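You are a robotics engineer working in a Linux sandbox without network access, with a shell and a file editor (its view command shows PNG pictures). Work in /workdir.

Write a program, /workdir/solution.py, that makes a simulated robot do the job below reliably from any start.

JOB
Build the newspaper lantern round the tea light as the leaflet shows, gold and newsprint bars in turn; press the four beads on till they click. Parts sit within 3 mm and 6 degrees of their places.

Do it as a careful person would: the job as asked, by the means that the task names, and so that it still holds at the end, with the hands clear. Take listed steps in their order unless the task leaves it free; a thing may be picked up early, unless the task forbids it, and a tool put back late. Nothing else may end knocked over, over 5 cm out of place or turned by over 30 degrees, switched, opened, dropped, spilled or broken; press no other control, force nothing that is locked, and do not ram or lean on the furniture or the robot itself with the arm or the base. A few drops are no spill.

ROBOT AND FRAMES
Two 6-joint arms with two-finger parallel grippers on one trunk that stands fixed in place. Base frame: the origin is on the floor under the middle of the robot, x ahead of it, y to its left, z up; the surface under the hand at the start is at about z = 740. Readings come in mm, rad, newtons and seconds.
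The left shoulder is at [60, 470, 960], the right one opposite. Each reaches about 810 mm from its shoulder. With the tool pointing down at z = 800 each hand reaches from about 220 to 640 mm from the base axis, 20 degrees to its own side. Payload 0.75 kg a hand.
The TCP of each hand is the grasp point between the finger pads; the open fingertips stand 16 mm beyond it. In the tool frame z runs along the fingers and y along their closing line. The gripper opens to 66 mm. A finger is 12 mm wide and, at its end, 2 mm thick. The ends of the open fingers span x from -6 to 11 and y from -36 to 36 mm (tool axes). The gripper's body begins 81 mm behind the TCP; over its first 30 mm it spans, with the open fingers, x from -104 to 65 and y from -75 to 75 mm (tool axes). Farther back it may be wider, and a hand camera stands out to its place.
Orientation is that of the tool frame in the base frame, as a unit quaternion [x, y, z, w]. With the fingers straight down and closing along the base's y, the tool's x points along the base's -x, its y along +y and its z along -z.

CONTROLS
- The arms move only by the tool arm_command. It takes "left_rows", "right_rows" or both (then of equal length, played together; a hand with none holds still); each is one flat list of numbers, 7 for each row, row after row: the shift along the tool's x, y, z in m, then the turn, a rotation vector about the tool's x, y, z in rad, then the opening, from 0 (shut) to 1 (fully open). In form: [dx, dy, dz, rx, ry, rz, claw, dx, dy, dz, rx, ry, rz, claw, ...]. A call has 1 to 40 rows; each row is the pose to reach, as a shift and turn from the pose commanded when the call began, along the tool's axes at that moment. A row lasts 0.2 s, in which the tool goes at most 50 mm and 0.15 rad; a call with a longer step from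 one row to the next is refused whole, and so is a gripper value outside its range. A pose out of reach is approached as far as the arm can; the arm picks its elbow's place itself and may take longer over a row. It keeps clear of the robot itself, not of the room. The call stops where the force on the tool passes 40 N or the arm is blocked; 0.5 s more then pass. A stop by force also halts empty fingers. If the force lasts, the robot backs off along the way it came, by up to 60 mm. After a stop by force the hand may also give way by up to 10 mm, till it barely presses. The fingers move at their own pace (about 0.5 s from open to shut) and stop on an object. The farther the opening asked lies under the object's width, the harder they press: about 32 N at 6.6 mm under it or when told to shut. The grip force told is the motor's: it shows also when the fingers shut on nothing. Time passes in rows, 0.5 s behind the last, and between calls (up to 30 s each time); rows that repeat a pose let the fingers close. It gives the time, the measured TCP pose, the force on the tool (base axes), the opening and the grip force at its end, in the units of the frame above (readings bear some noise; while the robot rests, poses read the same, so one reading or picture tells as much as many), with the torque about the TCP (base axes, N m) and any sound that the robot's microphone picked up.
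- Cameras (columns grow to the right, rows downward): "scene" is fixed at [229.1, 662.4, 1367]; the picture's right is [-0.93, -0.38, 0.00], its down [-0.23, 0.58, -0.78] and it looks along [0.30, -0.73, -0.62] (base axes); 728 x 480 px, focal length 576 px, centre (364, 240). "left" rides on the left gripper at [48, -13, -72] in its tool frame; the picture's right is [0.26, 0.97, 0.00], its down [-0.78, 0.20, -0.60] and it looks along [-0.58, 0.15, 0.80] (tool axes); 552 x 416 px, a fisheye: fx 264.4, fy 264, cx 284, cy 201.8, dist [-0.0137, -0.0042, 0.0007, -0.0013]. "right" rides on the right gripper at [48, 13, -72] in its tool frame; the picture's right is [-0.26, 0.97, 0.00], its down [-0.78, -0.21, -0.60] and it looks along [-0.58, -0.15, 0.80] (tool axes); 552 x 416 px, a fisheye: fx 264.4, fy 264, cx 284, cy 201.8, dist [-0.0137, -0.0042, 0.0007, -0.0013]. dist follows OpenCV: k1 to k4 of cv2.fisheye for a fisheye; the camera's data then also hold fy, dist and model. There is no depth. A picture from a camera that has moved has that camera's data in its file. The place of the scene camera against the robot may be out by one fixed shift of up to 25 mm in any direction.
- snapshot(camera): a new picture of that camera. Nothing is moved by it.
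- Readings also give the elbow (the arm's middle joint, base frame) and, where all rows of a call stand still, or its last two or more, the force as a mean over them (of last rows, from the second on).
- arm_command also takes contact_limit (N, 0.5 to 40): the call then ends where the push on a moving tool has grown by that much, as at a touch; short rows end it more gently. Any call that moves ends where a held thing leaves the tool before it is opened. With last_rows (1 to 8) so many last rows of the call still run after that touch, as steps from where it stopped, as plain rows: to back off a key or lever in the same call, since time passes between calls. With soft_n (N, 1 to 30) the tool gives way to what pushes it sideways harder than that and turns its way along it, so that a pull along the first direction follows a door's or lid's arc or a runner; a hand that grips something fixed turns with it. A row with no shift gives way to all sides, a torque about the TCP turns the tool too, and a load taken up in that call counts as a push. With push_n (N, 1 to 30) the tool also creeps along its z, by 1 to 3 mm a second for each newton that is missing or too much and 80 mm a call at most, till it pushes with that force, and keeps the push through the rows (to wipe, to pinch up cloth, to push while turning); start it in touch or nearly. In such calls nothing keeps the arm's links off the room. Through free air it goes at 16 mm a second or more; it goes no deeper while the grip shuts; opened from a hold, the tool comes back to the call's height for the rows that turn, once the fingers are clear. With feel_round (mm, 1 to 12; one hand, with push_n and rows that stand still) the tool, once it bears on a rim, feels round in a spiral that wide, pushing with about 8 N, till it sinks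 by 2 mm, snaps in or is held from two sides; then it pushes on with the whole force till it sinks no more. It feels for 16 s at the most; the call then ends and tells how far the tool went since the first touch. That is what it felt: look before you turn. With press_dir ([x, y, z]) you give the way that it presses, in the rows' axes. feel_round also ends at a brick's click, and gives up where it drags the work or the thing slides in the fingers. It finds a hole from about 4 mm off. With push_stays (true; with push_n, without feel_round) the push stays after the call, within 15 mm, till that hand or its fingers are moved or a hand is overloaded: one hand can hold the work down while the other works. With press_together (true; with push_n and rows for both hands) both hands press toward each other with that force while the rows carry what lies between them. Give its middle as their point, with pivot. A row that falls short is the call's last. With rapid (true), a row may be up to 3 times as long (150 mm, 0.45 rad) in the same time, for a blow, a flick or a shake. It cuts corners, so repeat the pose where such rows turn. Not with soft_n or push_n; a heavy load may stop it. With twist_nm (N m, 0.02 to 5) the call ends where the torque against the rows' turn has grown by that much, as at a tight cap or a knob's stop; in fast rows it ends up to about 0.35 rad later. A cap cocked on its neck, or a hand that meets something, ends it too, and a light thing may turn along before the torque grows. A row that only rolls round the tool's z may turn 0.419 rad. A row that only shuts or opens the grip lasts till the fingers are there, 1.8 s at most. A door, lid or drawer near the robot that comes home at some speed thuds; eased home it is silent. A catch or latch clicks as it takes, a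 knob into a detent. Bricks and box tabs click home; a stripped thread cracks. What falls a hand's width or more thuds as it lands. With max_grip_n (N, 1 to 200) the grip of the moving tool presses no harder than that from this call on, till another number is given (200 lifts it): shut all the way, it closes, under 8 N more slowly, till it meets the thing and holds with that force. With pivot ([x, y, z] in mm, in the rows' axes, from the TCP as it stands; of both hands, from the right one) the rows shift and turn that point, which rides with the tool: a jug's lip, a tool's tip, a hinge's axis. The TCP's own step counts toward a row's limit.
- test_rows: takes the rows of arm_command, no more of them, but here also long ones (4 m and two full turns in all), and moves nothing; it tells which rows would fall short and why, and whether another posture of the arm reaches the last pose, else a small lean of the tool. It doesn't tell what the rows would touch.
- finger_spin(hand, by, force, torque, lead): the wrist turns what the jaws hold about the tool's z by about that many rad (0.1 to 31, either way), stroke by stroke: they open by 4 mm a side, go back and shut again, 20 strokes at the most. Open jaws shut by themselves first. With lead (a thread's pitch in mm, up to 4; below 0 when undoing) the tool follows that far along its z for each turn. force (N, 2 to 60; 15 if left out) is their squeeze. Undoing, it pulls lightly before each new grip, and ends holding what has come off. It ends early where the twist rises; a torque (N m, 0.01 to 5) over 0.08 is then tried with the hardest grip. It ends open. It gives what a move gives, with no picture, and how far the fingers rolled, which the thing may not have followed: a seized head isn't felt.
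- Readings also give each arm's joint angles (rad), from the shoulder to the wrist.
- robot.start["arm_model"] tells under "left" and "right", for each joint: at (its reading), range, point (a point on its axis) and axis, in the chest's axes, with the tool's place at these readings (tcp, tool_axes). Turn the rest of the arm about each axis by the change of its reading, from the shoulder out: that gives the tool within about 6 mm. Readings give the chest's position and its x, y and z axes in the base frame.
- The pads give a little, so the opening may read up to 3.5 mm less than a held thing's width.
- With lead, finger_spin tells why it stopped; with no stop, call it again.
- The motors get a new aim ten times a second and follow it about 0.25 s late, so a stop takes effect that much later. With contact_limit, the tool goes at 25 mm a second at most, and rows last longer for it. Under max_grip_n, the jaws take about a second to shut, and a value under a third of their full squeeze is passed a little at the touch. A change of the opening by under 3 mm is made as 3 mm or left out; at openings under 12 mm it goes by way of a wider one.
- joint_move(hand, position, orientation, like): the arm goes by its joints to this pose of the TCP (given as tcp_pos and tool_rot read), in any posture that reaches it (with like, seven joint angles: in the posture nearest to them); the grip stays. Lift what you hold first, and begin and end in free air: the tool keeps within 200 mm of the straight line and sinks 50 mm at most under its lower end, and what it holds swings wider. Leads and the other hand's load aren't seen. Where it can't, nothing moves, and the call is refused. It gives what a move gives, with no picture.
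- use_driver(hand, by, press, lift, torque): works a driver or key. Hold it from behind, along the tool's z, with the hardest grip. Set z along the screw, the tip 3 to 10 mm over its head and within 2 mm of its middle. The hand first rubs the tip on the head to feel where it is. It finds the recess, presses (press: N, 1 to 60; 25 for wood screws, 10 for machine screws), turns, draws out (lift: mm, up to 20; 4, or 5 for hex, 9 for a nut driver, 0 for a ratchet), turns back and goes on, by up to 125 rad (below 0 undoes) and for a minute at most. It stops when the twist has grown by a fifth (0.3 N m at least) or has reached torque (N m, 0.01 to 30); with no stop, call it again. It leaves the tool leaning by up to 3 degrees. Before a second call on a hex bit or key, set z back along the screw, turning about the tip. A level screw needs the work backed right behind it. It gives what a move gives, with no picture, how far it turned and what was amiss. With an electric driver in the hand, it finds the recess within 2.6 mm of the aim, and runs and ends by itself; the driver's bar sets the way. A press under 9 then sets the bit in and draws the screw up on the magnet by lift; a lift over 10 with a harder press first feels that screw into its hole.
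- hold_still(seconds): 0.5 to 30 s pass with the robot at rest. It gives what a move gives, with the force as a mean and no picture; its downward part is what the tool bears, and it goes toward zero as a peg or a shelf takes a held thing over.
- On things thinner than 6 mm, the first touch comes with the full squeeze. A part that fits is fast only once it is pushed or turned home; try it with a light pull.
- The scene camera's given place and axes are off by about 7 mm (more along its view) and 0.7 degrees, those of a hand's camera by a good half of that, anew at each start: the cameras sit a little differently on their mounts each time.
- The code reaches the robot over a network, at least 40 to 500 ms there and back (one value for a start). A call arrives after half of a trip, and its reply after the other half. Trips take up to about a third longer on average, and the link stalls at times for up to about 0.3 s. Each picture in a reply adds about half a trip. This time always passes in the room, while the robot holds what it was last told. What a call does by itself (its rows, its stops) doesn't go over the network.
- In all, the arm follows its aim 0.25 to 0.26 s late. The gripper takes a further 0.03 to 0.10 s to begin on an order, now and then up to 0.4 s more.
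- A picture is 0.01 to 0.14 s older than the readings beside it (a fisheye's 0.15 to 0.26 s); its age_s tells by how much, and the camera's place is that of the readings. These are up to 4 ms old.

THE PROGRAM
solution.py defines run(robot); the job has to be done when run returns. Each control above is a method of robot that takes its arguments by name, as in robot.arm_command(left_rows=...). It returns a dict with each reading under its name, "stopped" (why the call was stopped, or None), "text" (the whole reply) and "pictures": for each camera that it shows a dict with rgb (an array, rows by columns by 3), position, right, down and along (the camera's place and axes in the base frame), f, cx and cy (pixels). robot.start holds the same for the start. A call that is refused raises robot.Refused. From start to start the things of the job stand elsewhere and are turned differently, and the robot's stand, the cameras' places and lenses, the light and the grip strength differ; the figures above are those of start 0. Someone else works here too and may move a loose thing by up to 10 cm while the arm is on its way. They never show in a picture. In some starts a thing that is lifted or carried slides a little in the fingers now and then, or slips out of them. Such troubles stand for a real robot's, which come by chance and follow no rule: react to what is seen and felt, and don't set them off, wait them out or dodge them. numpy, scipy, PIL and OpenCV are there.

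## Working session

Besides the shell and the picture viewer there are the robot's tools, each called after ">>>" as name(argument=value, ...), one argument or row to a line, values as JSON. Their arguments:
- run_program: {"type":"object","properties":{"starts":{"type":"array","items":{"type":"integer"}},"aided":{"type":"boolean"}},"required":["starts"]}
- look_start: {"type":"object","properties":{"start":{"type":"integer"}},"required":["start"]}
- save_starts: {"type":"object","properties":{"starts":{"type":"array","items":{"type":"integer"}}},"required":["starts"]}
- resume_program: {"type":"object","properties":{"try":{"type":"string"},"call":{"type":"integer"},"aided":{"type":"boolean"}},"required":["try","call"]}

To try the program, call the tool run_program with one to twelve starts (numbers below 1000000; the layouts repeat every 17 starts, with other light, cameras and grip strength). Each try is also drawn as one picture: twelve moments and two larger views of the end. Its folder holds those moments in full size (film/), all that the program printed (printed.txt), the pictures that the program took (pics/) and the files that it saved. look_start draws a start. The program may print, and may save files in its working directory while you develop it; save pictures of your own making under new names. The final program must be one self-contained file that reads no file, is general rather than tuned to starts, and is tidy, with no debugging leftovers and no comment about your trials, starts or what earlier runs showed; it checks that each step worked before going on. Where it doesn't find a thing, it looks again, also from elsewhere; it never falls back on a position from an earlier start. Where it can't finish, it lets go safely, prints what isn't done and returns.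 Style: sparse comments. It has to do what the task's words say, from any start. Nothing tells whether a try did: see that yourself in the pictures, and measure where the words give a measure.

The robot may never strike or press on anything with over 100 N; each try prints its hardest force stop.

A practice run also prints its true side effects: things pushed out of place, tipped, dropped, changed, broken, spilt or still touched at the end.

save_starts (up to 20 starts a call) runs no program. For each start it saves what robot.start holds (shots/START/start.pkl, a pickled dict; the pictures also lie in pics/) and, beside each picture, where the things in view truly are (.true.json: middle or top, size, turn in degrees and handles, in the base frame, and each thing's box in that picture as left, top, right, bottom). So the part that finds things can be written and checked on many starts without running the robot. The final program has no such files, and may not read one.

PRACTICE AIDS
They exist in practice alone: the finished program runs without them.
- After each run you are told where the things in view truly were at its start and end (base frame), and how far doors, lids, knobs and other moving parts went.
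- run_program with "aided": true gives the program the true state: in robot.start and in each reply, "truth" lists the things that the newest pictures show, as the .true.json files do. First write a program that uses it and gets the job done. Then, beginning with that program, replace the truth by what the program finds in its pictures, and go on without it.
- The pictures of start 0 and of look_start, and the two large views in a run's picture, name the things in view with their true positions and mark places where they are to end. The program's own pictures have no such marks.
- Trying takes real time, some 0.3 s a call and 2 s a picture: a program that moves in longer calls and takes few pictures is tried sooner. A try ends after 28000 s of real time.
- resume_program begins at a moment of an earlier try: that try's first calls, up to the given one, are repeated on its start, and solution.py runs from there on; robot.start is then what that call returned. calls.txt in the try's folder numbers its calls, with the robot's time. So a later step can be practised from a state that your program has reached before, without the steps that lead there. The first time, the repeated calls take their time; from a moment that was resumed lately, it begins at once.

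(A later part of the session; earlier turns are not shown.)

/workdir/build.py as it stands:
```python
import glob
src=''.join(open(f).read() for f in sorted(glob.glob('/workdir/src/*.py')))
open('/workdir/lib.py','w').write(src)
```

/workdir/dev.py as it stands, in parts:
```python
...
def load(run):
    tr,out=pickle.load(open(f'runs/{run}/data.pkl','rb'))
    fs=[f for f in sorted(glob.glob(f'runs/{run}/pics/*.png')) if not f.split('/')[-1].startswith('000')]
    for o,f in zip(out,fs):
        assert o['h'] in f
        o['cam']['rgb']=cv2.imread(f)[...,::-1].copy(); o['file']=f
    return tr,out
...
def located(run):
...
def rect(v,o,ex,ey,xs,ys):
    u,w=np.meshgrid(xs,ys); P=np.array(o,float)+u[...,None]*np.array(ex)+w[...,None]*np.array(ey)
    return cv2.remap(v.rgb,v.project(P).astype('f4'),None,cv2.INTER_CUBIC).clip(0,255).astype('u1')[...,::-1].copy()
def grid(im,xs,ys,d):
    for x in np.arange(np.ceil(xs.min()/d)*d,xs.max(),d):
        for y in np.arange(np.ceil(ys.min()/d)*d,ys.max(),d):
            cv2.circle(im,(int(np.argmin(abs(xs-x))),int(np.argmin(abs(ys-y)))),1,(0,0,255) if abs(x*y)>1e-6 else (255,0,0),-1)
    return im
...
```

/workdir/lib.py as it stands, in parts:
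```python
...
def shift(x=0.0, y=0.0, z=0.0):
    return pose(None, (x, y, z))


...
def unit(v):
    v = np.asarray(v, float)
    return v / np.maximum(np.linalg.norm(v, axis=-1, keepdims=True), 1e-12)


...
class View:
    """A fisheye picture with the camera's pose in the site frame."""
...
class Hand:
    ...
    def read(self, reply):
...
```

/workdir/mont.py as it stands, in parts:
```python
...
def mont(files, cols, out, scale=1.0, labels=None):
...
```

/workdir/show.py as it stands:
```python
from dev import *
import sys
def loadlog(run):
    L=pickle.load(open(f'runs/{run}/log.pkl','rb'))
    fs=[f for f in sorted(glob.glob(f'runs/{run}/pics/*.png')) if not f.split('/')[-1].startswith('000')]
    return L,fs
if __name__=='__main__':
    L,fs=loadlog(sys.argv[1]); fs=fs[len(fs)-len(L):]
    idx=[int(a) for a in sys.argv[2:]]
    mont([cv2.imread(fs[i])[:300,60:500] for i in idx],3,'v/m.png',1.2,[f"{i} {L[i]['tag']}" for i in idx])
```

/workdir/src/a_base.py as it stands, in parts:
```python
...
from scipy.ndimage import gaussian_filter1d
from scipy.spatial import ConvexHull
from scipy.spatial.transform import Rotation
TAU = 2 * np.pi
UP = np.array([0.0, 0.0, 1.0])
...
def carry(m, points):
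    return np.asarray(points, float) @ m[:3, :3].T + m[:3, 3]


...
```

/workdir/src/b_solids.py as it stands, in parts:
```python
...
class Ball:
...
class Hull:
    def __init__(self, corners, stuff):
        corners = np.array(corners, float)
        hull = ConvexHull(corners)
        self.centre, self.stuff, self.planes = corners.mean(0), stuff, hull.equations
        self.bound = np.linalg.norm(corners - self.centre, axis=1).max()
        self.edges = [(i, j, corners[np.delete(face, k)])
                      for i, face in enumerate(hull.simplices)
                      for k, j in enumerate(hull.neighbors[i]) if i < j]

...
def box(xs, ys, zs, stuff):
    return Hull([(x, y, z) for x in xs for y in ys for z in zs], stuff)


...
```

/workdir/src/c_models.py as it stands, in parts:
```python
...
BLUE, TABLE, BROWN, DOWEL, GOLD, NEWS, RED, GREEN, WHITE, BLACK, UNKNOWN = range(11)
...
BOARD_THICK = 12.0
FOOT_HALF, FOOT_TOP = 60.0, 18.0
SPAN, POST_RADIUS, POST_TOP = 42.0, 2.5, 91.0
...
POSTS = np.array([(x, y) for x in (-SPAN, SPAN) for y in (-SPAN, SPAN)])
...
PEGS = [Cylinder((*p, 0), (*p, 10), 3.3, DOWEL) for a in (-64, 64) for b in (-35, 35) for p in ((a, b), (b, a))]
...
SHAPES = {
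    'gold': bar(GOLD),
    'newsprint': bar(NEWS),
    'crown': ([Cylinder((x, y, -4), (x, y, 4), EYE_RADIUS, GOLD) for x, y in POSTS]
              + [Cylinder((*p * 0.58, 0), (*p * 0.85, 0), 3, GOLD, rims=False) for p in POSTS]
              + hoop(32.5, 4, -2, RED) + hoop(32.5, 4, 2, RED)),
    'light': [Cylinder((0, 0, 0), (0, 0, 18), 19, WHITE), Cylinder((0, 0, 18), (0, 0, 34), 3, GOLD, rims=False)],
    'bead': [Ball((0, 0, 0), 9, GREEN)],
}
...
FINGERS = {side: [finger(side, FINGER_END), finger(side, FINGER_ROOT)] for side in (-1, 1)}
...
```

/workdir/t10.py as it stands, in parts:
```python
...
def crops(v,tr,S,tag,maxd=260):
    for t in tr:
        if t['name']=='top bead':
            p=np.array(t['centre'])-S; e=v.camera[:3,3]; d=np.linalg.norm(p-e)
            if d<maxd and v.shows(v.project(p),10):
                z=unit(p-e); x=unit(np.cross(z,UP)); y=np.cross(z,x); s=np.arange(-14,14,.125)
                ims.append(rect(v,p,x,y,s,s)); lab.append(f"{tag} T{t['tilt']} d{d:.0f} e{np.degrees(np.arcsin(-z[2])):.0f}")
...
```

```bash
cd /workdir && grep -E "=====|bead in tool|shut|up w|down|TRUE.*tilt [1-9]" runs/016_start0/printed.txt | grep -v "^   at" | cut -c1-140; grep settle runs/016_start0/printed.txt | head -40; python -c "
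from show import *
L,fs=loadlog('016_start0'); print(len(L),len(fs)); fs=fs[len(fs)-len(L):]
idx=[i for i,l in enumerate(L) if l['tag'] in('insp','obs')]
mont([cv2.imread(fs[i]) for i in idx],2,'v/m.png',1.3)"
```

```text
===== tilt -0.3 depth 4 off 0 force 200
  bead in tool [ 4.31 -0.3  13.69]
  shut w 16.7 31.9 TRUE bead [  15. -198.    7.] yaw 38 tilt 0
  up w 16.7 TRUE bead [  17. -198.   33.] yaw 38 tilt 1
  down TRUE bead [  14. -198.    7.] yaw 38 tilt 0
===== tilt -0.3 depth 4 off 0 force 200
  bead in tool [ 4.83 -0.46 12.63]
  shut w 16.5 31.6 TRUE bead [  13. -198.    9.] yaw 38 tilt 8
  up w 16.5 TRUE bead [  16. -197.   35.] yaw 38 tilt 8
  down TRUE bead [  14. -198.    7.] yaw 38 tilt 0
===== tilt -0.3 depth 4 off 1.5 force 200
  bead in tool [ 4.63 -2.61 11.48]
  shut w 16.3 32.1 TRUE bead [  12. -197.   11.] yaw 36 tilt 10
  up w 16.3 TRUE bead [  15. -198.   36.] yaw 36 tilt 10
  down TRUE bead [  13. -200.    7.] yaw 36 tilt 0
===== tilt -0.3 depth 4 off 0 force 6
  bead in tool [ 3.45 -0.47 12.22]
  shut w 17.3 6.8 TRUE bead [  13. -200.    7.] yaw 36 tilt 1
  up w 17.3 TRUE bead [  16. -199.   34.] yaw 36 tilt 1
  down TRUE bead [  12. -199.    7.] yaw 36 tilt 0
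===== tilt -0.3 depth 4 off -1.5 force 6
  bead in tool [ 5.18  0.71 12.31]
  shut w 17.3 8.2 TRUE bead [  13. -201.    8.] yaw 36 tilt 11
  up w 17.1 TRUE bead [  15. -199.   33.] yaw 36 tilt 11
  down TRUE bead [  11. -199.    7.] yaw 36 tilt 0
===== tilt -0.3 depth 4 off 0 force 15
  bead in tool [ 5.44 -0.44 13.04]
  shut w 16.9 13.9 TRUE bead [  10. -198.    8.] yaw 37 tilt 6
  up w 16.9 TRUE bead [  12. -197.   33.] yaw 37 tilt 6
  down TRUE bead [  11. -199.    7.] yaw 37 tilt 0
===== tilt -0.3 depth 0.5 off 0 force 200
  bead in tool [ 4.16 -1.12 13.54]
  shut w 16.3 32.3 TRUE bead [  10. -199.    9.] yaw 37 tilt 10
  up w 16.3 TRUE bead [  14. -197.   35.] yaw 37 tilt 11
  down TRUE bead [  12. -201.    7.] yaw 37 tilt 0
===== tilt -0.3 depth -1.5 off 0 force 200
  bead in tool [ 4.76 -0.61 18.79]
  shut w 16.5 32.4 TRUE bead [  11. -201.    8.] yaw 38 tilt 5
  up w 16.5 TRUE bead [  13. -198.   35.] yaw 38 tilt 5
  down TRUE bead [  12. -200.    7.] yaw 39 tilt 0
===== tilt 0 depth 4 off 0 force 200
  bead in tool [ 4.65 -0.27 11.85]
  shut w 16.7 32.5 TRUE bead [  11. -200.    7.] yaw 39 tilt 0
  up w 16.7 TRUE bead [  13. -198.   31.] yaw 39 tilt 1
  down TRUE bead [  11. -200.    7.] yaw 39 tilt 0
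===== tilt -0.6 depth 4 off 0 force 200
  bead in tool [ 4.11 -0.49 13.78]
  shut w 16.3 31.9 TRUE bead [  11. -200.    9.] yaw 39 tilt 7
  up w 16.3 TRUE bead [  12. -199.   32.] yaw 39 tilt 7
  down TRUE bead [  11. -198.    7.] yaw 39 tilt 0
    settle [0.66 0.7  1.23] [ 0.5 -0.8 -3.3  0.5  2.9  0.8] [ 1.  1.  1.  1. -1. -1.]
    settle [ 0.64 -0.6   0.99] [ 0.7 -2.5  0.9 -8.2 -2.1  3. ] [ 1.  1.  1.  1. -1. -1.]
    settle [ 0.18 -0.46 -0.12] [  1.   -2.8   7.2  -4.3 -11.6   3.1] [ 1.  1.  1.  1. -1. -1.]
    settle [-0.02  0.67 -0.41] [ 1.8  1.3 -0.8 -2.7 -1.6  0.7] [ 1.  1.  1.  1. -1. -1.]
    settle [-0.2  -0.33 -1.5 ] [ 0.4  2.9  0.2 -2.8 -1.9  0.8] [-1.  1.  1.  1. -1. -1.]
    settle [-0.23 -0.5   0.82] [ 0.2 -3.8  4.5 -2.8 -3.  -1.2] [-1.  1.  1.  1. -1. -1.]
    settle [-0.78 -0.23 -0.74] [ 1.9  0.1  2.4 -6.4 -1.4  5.9] [-1.  1.  1.  1. -1. -1.]
    settle [1.07 1.07 1.07] [-1.1  1.2 -6.5  7.4  4.9 -7.6] [-1.  1.  1.  1. -1. -1.]
    settle [ 0.14  0.01 -0.02] [ 1.6 -1.5  3.9 -5.8 -7.1  2.4] [-1.  1.  1.  1. -1. -1.]
    settle [0.03 0.19 0.04] [ 1.3 -1.3  3.1 -3.  -5.7 -0.5] [-1.  1.  1.  1. -1. -1.]
    settle [ 1.2  -0.26  0.9 ] [-1.  -0.7 -1.9 -2.2 -0.1 -0.3] [-1.  1.  1.  1. -1. -1.]
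    settle [-0.19  0.58  1.46] [ 2.2 -4.4  3.2 -3.9 -2.9  3.9] [-1.  1.  1.  1. -1. -1.]
    settle [-0.56 -0.07 -1.11] [  1.1  -0.6   7.   -0.5 -10.6  -0.4] [-1.  1.  1.  1. -1. -1.]
    settle [-0.02 -0.45  0.24] [-0.9 -2.   3.7  1.9 -3.7 -8.8] [-1.  1.  1.  1. -1. -1.]
    settle [-0.08  0.42 -0.9 ] [ 2.4  1.3  1.6 -5.9 -5.6  6.1] [-1.  1.  1.  1. -1. -1.]
    settle [-0.04 -0.33  1.11] [-0.3 -3.8  3.3 -0.7 -1.8 -1.7] [-1.  1.  1.  1. -1. -1.]
    settle [-0.37  0.55 -0.68] [ 2.3  0.8  1.3 -3.9 -3.6  5.8] [-1.  1.  1.  1. -1. -1.]
    settle [-0.62 -0.69 -0.35] [ 0.9 -1.   2.9 -6.2 -0.8  4.9] [-1.  1.  1.  1. -1. -1.]
    settle [-0.95 -0.53 -0.17] [ 1.4 -2.1  4.6 -5.6 -1.9  0.4] [ 1.  1.  1.  1. -1. -1.]
    settle [ 1.47 -0.7   0.82] [-0.9 -0.3 -2.8 -7.1  0.7  1.7] [ 1.  1.  1.  1. -1. -1.]
    settle [-1.44  1.88 -0.9 ] [  4.7  -1.3   8.2   2.3 -13.   -4.6] [ 1.  1.  1.  1. -1. -1.]
    settle [0.47 0.53 0.33] [ 0.1 -0.1 -0.7  2.  -1.7 -3. ] [ 1.  1.  1.  1. -1. -1.]
    settle [ 0.6  -0.94  0.37] [-0.4 -1.8  2.5 -7.  -3.8  1.1] [ 1.  1.  1.  1. -1. -1.]
    settle [-0.89  0.98 -0.54] [ 1.9  0.4  1.8  3.2 -2.4  0.7] [ 1.  1.  1.  1. -1. -1.]
    settle [-0.8  -0.06 -0.24] [ 2.5 -2.9  7.5 -6.2 -8.8  3.3] [ 1.  1.  1.  1. -1. -1.]
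    settle [ 1.06 -0.27 -0.68] [-0.3  2.1 -0.6 -4.  -5.   3.5] [ 1.  1.  1.  1. -1. -1.]
    settle [ 0.28 -0.97 -0.07] [-1.3 -0.3  0.7 -2.4  0.1  0. ] [ 1.  1.  1.  1. -1. -1.]
    settle [0.89 0.38 1.01] [ 0.4 -1.5 -0.5 -2.  -2.3 -0.1] [ 1.  1.  1.  1. -1. -1.]
    settle [-0.04  0.01 -0.21] [ 1.  -0.9  3.4 -2.9 -5.8  0.4] [ 1.  1.  1.  1. -1. -1.]
    settle [-1.06  0.28 -0.47] [ 1.1 -1.7  6.1  3.  -6.3 -4.7] [ 1.  1.  1.  1. -1. -1.]
    settle [-0.91 -0.5  -0.14] [ 0.2 -1.4  2.7 -1.1  1.  -1.6] [ 1.  1.  1.  1. -1. -1.]
    settle [-0.81  0.11  1.01] [ 2.1 -5.5  7.5 -3.8 -6.3  3.5] [ 1.  1.  1.  1. -1. -1.]
    settle [ 1.35 -0.16  0.93] [-0.  -0.3 -3.3 -6.6  0.8  2.5] [ 1.  1.  1.  1. -1. -1.]
    settle [-0.17  0.58 -2.18] [ -1.    5.   -0.1  10.8  -4.7 -15.4] [ 1.  1.  1.  1. -1. -1.]
    settle [ 0.45 -0.36  0.29] [-2.2 -2.1  4.4  7.4 -7.1 -8.2] [-1.  1.  1.  1. -1. -1.]
    settle [0.96 0.44 0.82] [ 0.2 -0.3 -2.4 -1.2 -0.2 -0.3] [ 1.  1.  1.  1. -1. -1.]
    settle [ 0.33  0.75 -1.1 ] [ 2.9  3.9 -3.2 -8.1 -1.3  9.1] [ 1.  1.  1.  1. -1. -1.]
    settle [-0.78 -1.7  -0.42] [ -3.6  -2.6   7.3   7.2  -3.5 -10.2] [ 1.  1.  1.  1. -1. -1.]
    settle [ 0.33 -0.06  0.72] [ 0.8 -2.2  1.9 -4.4 -3.1  4.5] [ 1.  1.  1.  1. -1. -1.]
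    settle [ 0.06  0.47 -0.76] [ 0.4  1.4  1.2  2.6 -4.9 -6.3] [ 1.  1.  1.  1. -1. -1.]
37 39
```

View /workdir/v/m.png

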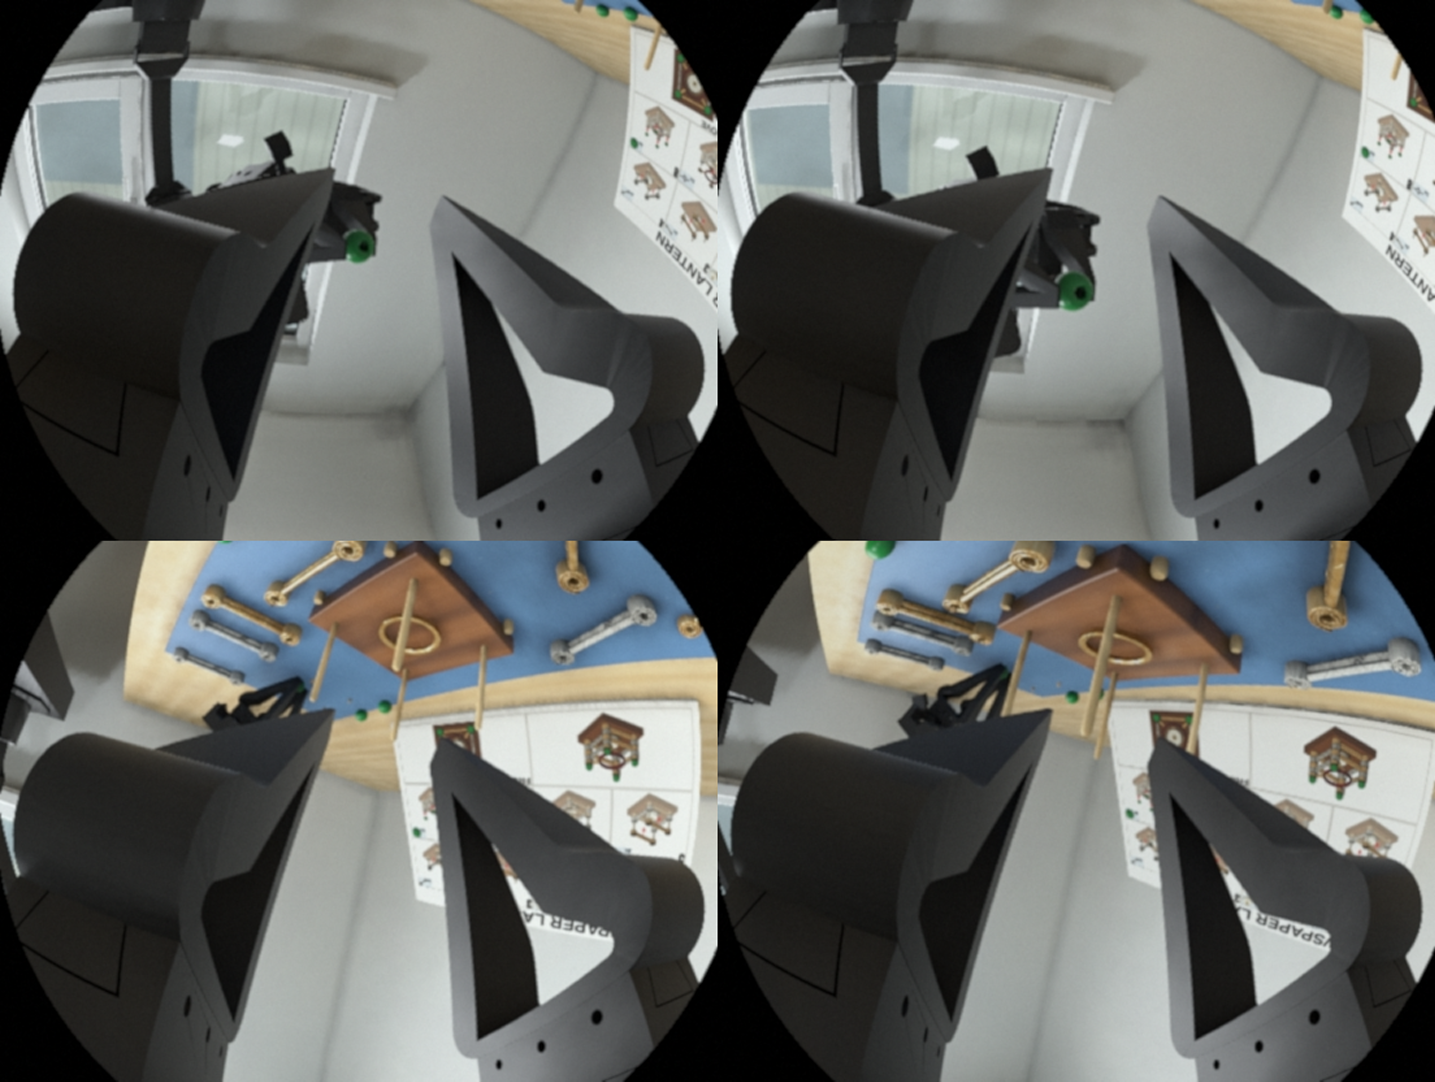

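```bash
cd /workdir && cat > t11.py <<'E'
from show import *
L,fs=loadlog('016_start0'); fs=fs[len(fs)-len(L):]
S=shift(508,-10,752); ims=[]
for i,l in enumerate(L):
    if l['tag'] not in('pre','hover','insp'): continue
    l['cam']['rgb']=cv2.imread(fs[i])[...,::-1].copy(); v=View(l['cam'],l['camera'])
    bs=[np.array(t['centre'])-S[:3,3] for t in l['truth'] if t['name']=='top bead']
    c=min(bs,key=lambda b:np.linalg.norm(b-l['tool'][:3,3]))
    d=np.linalg.norm(c-v.camera[:3,3]); z=unit(c-v.camera[:3,3]); x=unit(np.cross(z,UP)); y=np.cross(z,x)
    xs=np.linspace(-14,14,225); im=rect(v,c,x,y,xs,xs)
    cv2.circle(im,(112,112),72,(255,0,255),1); cv2.putText(im,f"{l['tag']} {np.degrees(np.arcsin(-z[2])):.0f} d{d:.0f}",(3,15),0,.5,(0,0,255),1); ims.append(im)
mont(ims,6,'v/m.png')
E
python t11.py
```

```text
(no output)
```

View /workdir/v/m.png

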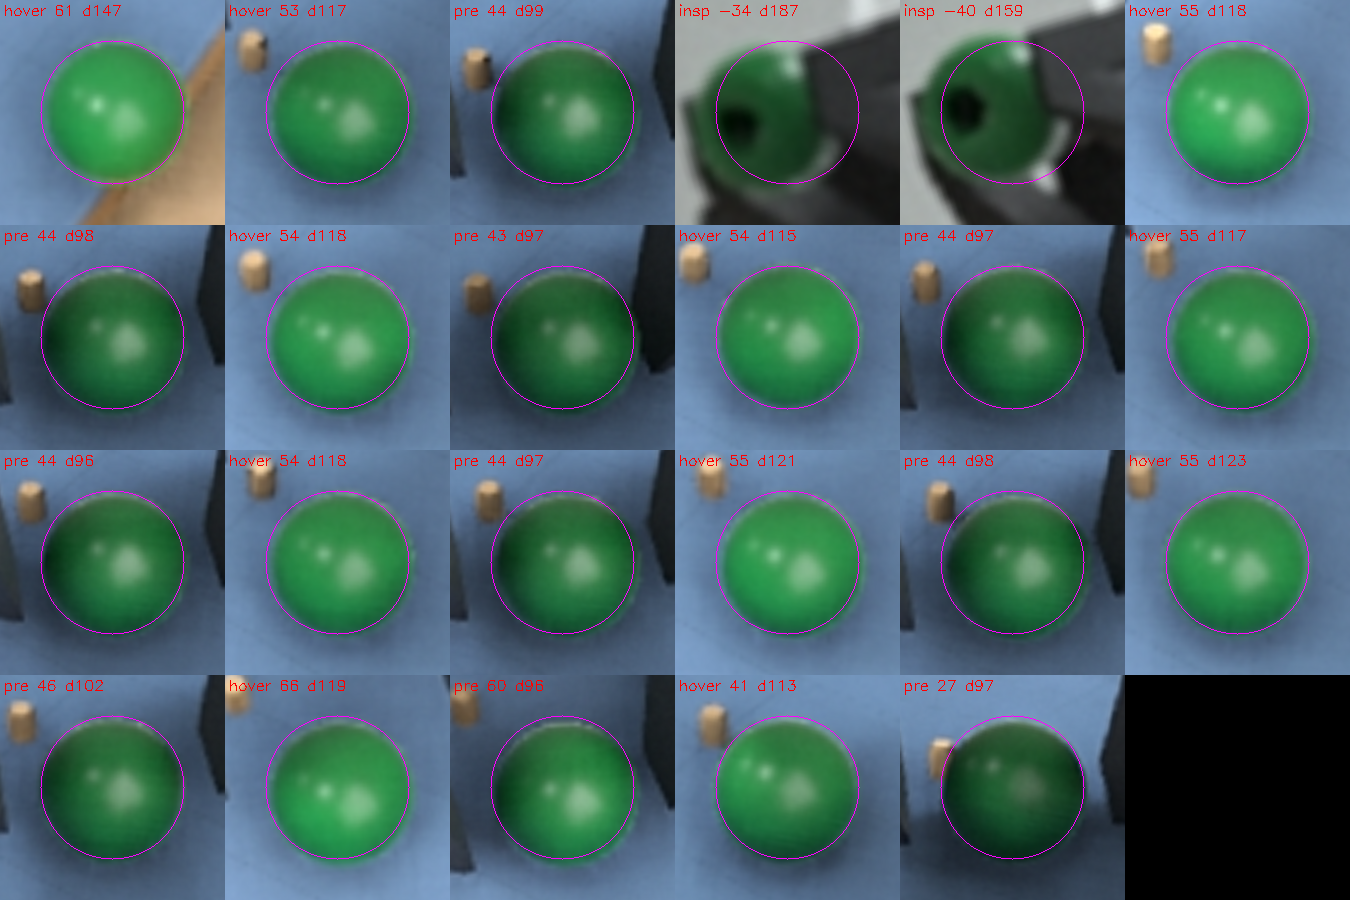

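```bash
cd /workdir
cat > src/f_room.py <<'E'


# ---------------------------------------------------------------- room to move

def balls(points, radius):
    points = np.vstack(points)
    return np.c_[points, np.full(len(points), radius)]


def circle(radius, count, x=0.0, y=0.0, z=0.0):
    a = np.arange(count) * TAU / count
    return np.c_[x + radius * np.cos(a), y + radius * np.sin(a), np.full(count, z)]


def rim(xs, ys, z):
    corners = np.array([(xs[i], ys[j], z) for i, j in ((0, 0), (0, 1), (1, 1), (1, 0), (0, 0))])
    return [np.linspace(a, b, int(np.linalg.norm(b - a) / 7)) for a, b in zip(corners, corners[1:])]


def moved(place, bulk):
    return np.c_[carry(place, bulk[:, :3]), bulk[:, 3]]


BAR_BULK = balls([circle(6.5, 8, x, 0, z) for x in (-SPAN, SPAN) for z in (-3.5, 3.5)]
                 + [np.linspace((-30, 0, z), (30, 0, z), 11) for z in (-3.5, 3.5)], 3.5)
BULK = {
    'gold': BAR_BULK,
    'newsprint': BAR_BULK,
    'crown': np.vstack([balls([circle(6, 8, *p) for p in POSTS], 4), balls([circle(32.5, 40, z=z) for z in (-2, 2)], 2),
                        balls([(*p * s, 0) for p in POSTS for s in (0.64, 0.72, 0.8)], 3)]),
    'light': balls([circle(15, 16, z=4), circle(15, 16, z=14), (0, 0, 24), (0, 0, 32)], 4),
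    'bead': balls([(0, 0, 0)], 9),
}
FIXED_BULK = np.vstack([
    balls([np.linspace((*p, FOOT_TOP), (*p, POST_TOP - POST_RADIUS), 16) for p in POSTS], POST_RADIUS),
    balls([peg.centre + 2 * UP for peg in PEGS], 3.5),
    balls(rim((-158, 118), (-278, 278), -2) + rim((-58, 58), (-58, 58), FOOT_TOP - 2) + [circle(23, 24, z=FOOT_TOP + 2)], 2)])

PALM = [box((-20, 20), (-76, 76), (-105, -81), BLACK), box((20, 65), (-28, 28), (-105, -74), BLACK),
        box((-120, -20), (-22, 22), (-140, -95), BLACK), box((-42, 32), (-35, 35), (-230, -105), BLACK)]
ARM_BULK = np.vstack([balls([(0, y, z) for y in (-30, 30) for z in (5, -25, -55)], 28),
                      balls([(0, y, -95) for y in (-55, 0, 55)] + [(x, 0, -105) for x in (-95, -50, 40)], 36),
                      balls([(0, 0, z) for z in (-140, -180, -220)], 45)])
TIP = np.array([4.5, 0.0, 16.0])


def floor_height(x, y):
    on_board = (x > -160) & (x < 120) & (np.abs(y) < 280)
    return np.where(np.maximum(np.abs(x), np.abs(y)) < FOOT_HALF, FOOT_TOP, np.where(on_board, 0, -BOARD_THICK))


def gripper_gap(tools, width, bulk):
    """How far the gripper stays from a set of balls, for each of many tool poses. The palm gets a margin."""
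    hulls = [(hull, side * width / 2, 0) for side in (-1, 1) for hull in FINGERS[side]] + [(hull, 0, 4) for hull in PALM]
    local = (bulk[None, :, :3] - tools[:, None, :3, 3]) @ tools[:, :3, :3]
    gap = np.full(len(tools), 80.0)
    for hull, y, margin in hulls:
        points = local - (0, y, 0)
        row, column = np.nonzero(np.sum((points - hull.centre) ** 2, 2) < (hull.bound + 35 + bulk[:, 3]) ** 2)
        away = (points[row, column] @ hull.planes[:, :3].T + hull.planes[:, 3]).max(1)
        np.minimum.at(gap, row, away - bulk[column, 3] - margin)
    return gap


def ground_gap(tools, width, wall):
    """How far the gripper stays above the work and before the leaflet, whose foot is at x = wall or beyond."""
    corners = np.vstack([hull.corners + (0, side * width / 2, 0) for side in (-1, 1) for hull in FINGERS[side]]
                        + [hull.corners for hull in PALM])
    x, y, z = np.moveaxis(corners @ tools[:, :3, :3].transpose(0, 2, 1) + tools[:, None, :3, 3], -1, 0)
    # Fingertips may go near the ground; the palm may not.
    allowance = np.where(corners[:, 2] > 0, 4, np.where(corners[:, 2] < -70, -4, 0))
    return np.minimum(z - floor_height(x, y) + allowance, (wall + 0.7 * (z + BOARD_THICK) - x) * 0.8).min(1)


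def load_gap(places, load, bulk):
    """How far a part's balls stay from the ground and from other balls, for each of many poses."""
    points = load[:, :3] @ places[:, :3, :3].transpose(0, 2, 1) + places[:, None, :3, 3]
    away, index = cKDTree(bulk[:, :3]).query(points, k=2)
    return ((away - bulk[index, 3]).min(2) - load[:, 3]).min(1), (points[..., 2] - floor_height(points[..., 0], points[..., 1]) - load[:, 3]).min(1)


class Part:
    def __init__(self, kind, place, spread):
        self.kind, self.place, self.spread, self.built = kind, place, spread, False

    @property
    def body(self):
        return SHAPES[self.kind], self.place

    @property
    def bulk(self):
        return moved(self.place, BULK[self.kind])
E
python - <<'E'
s=open('/workdir/src/b_solids.py').read()
s=s.replace("self.centre, self.stuff, self.planes = corners.mean(0), stuff, hull.equations","self.corners, self.centre, self.stuff, self.planes = corners, corners.mean(0), stuff, hull.equations")
open('/workdir/src/b_solids.py','w').write(s)
s=open('/workdir/src/a_base.py').read()
s=s.replace("from scipy.spatial import ConvexHull","from scipy.spatial import ConvexHull, cKDTree")
open('/workdir/src/a_base.py','w').write(s)
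s=open('/workdir/src/c_models.py').read()
s=s.replace("Ball((0, 0, 0), 9, GREEN)","Ball((0, 0, 0), 8.8, GREEN)")
open('/workdir/src/c_models.py','w').write(s)
E
cat > t12.py <<'E'
from dev import *
tr,D,S=located('007_start0')
xs=np.arange(-180,180,.5); ys=np.arange(-300,300,.5); ims=[]
best=sorted([o for o in D if o['tag']=='pose'],key=lambda o:o['v'].camera[1,3])
for o in best[:12:3]:
    im=grid(rect(o['v'],(0,0,2),(1,0,0),(0,1,0),xs,ys[:600]),xs,ys[:600],20); ims.append(im); print(o['v'].camera[:3,3])
mont(ims,2,'v/m.png')
E
python build.py; python t12.py
```

```text
[-126.82 -269.29  183.56]
[ -15.86 -194.25  200.75]
[  26.49 -132.25  236.31]
[-141.56 -119.47  187.51]
```

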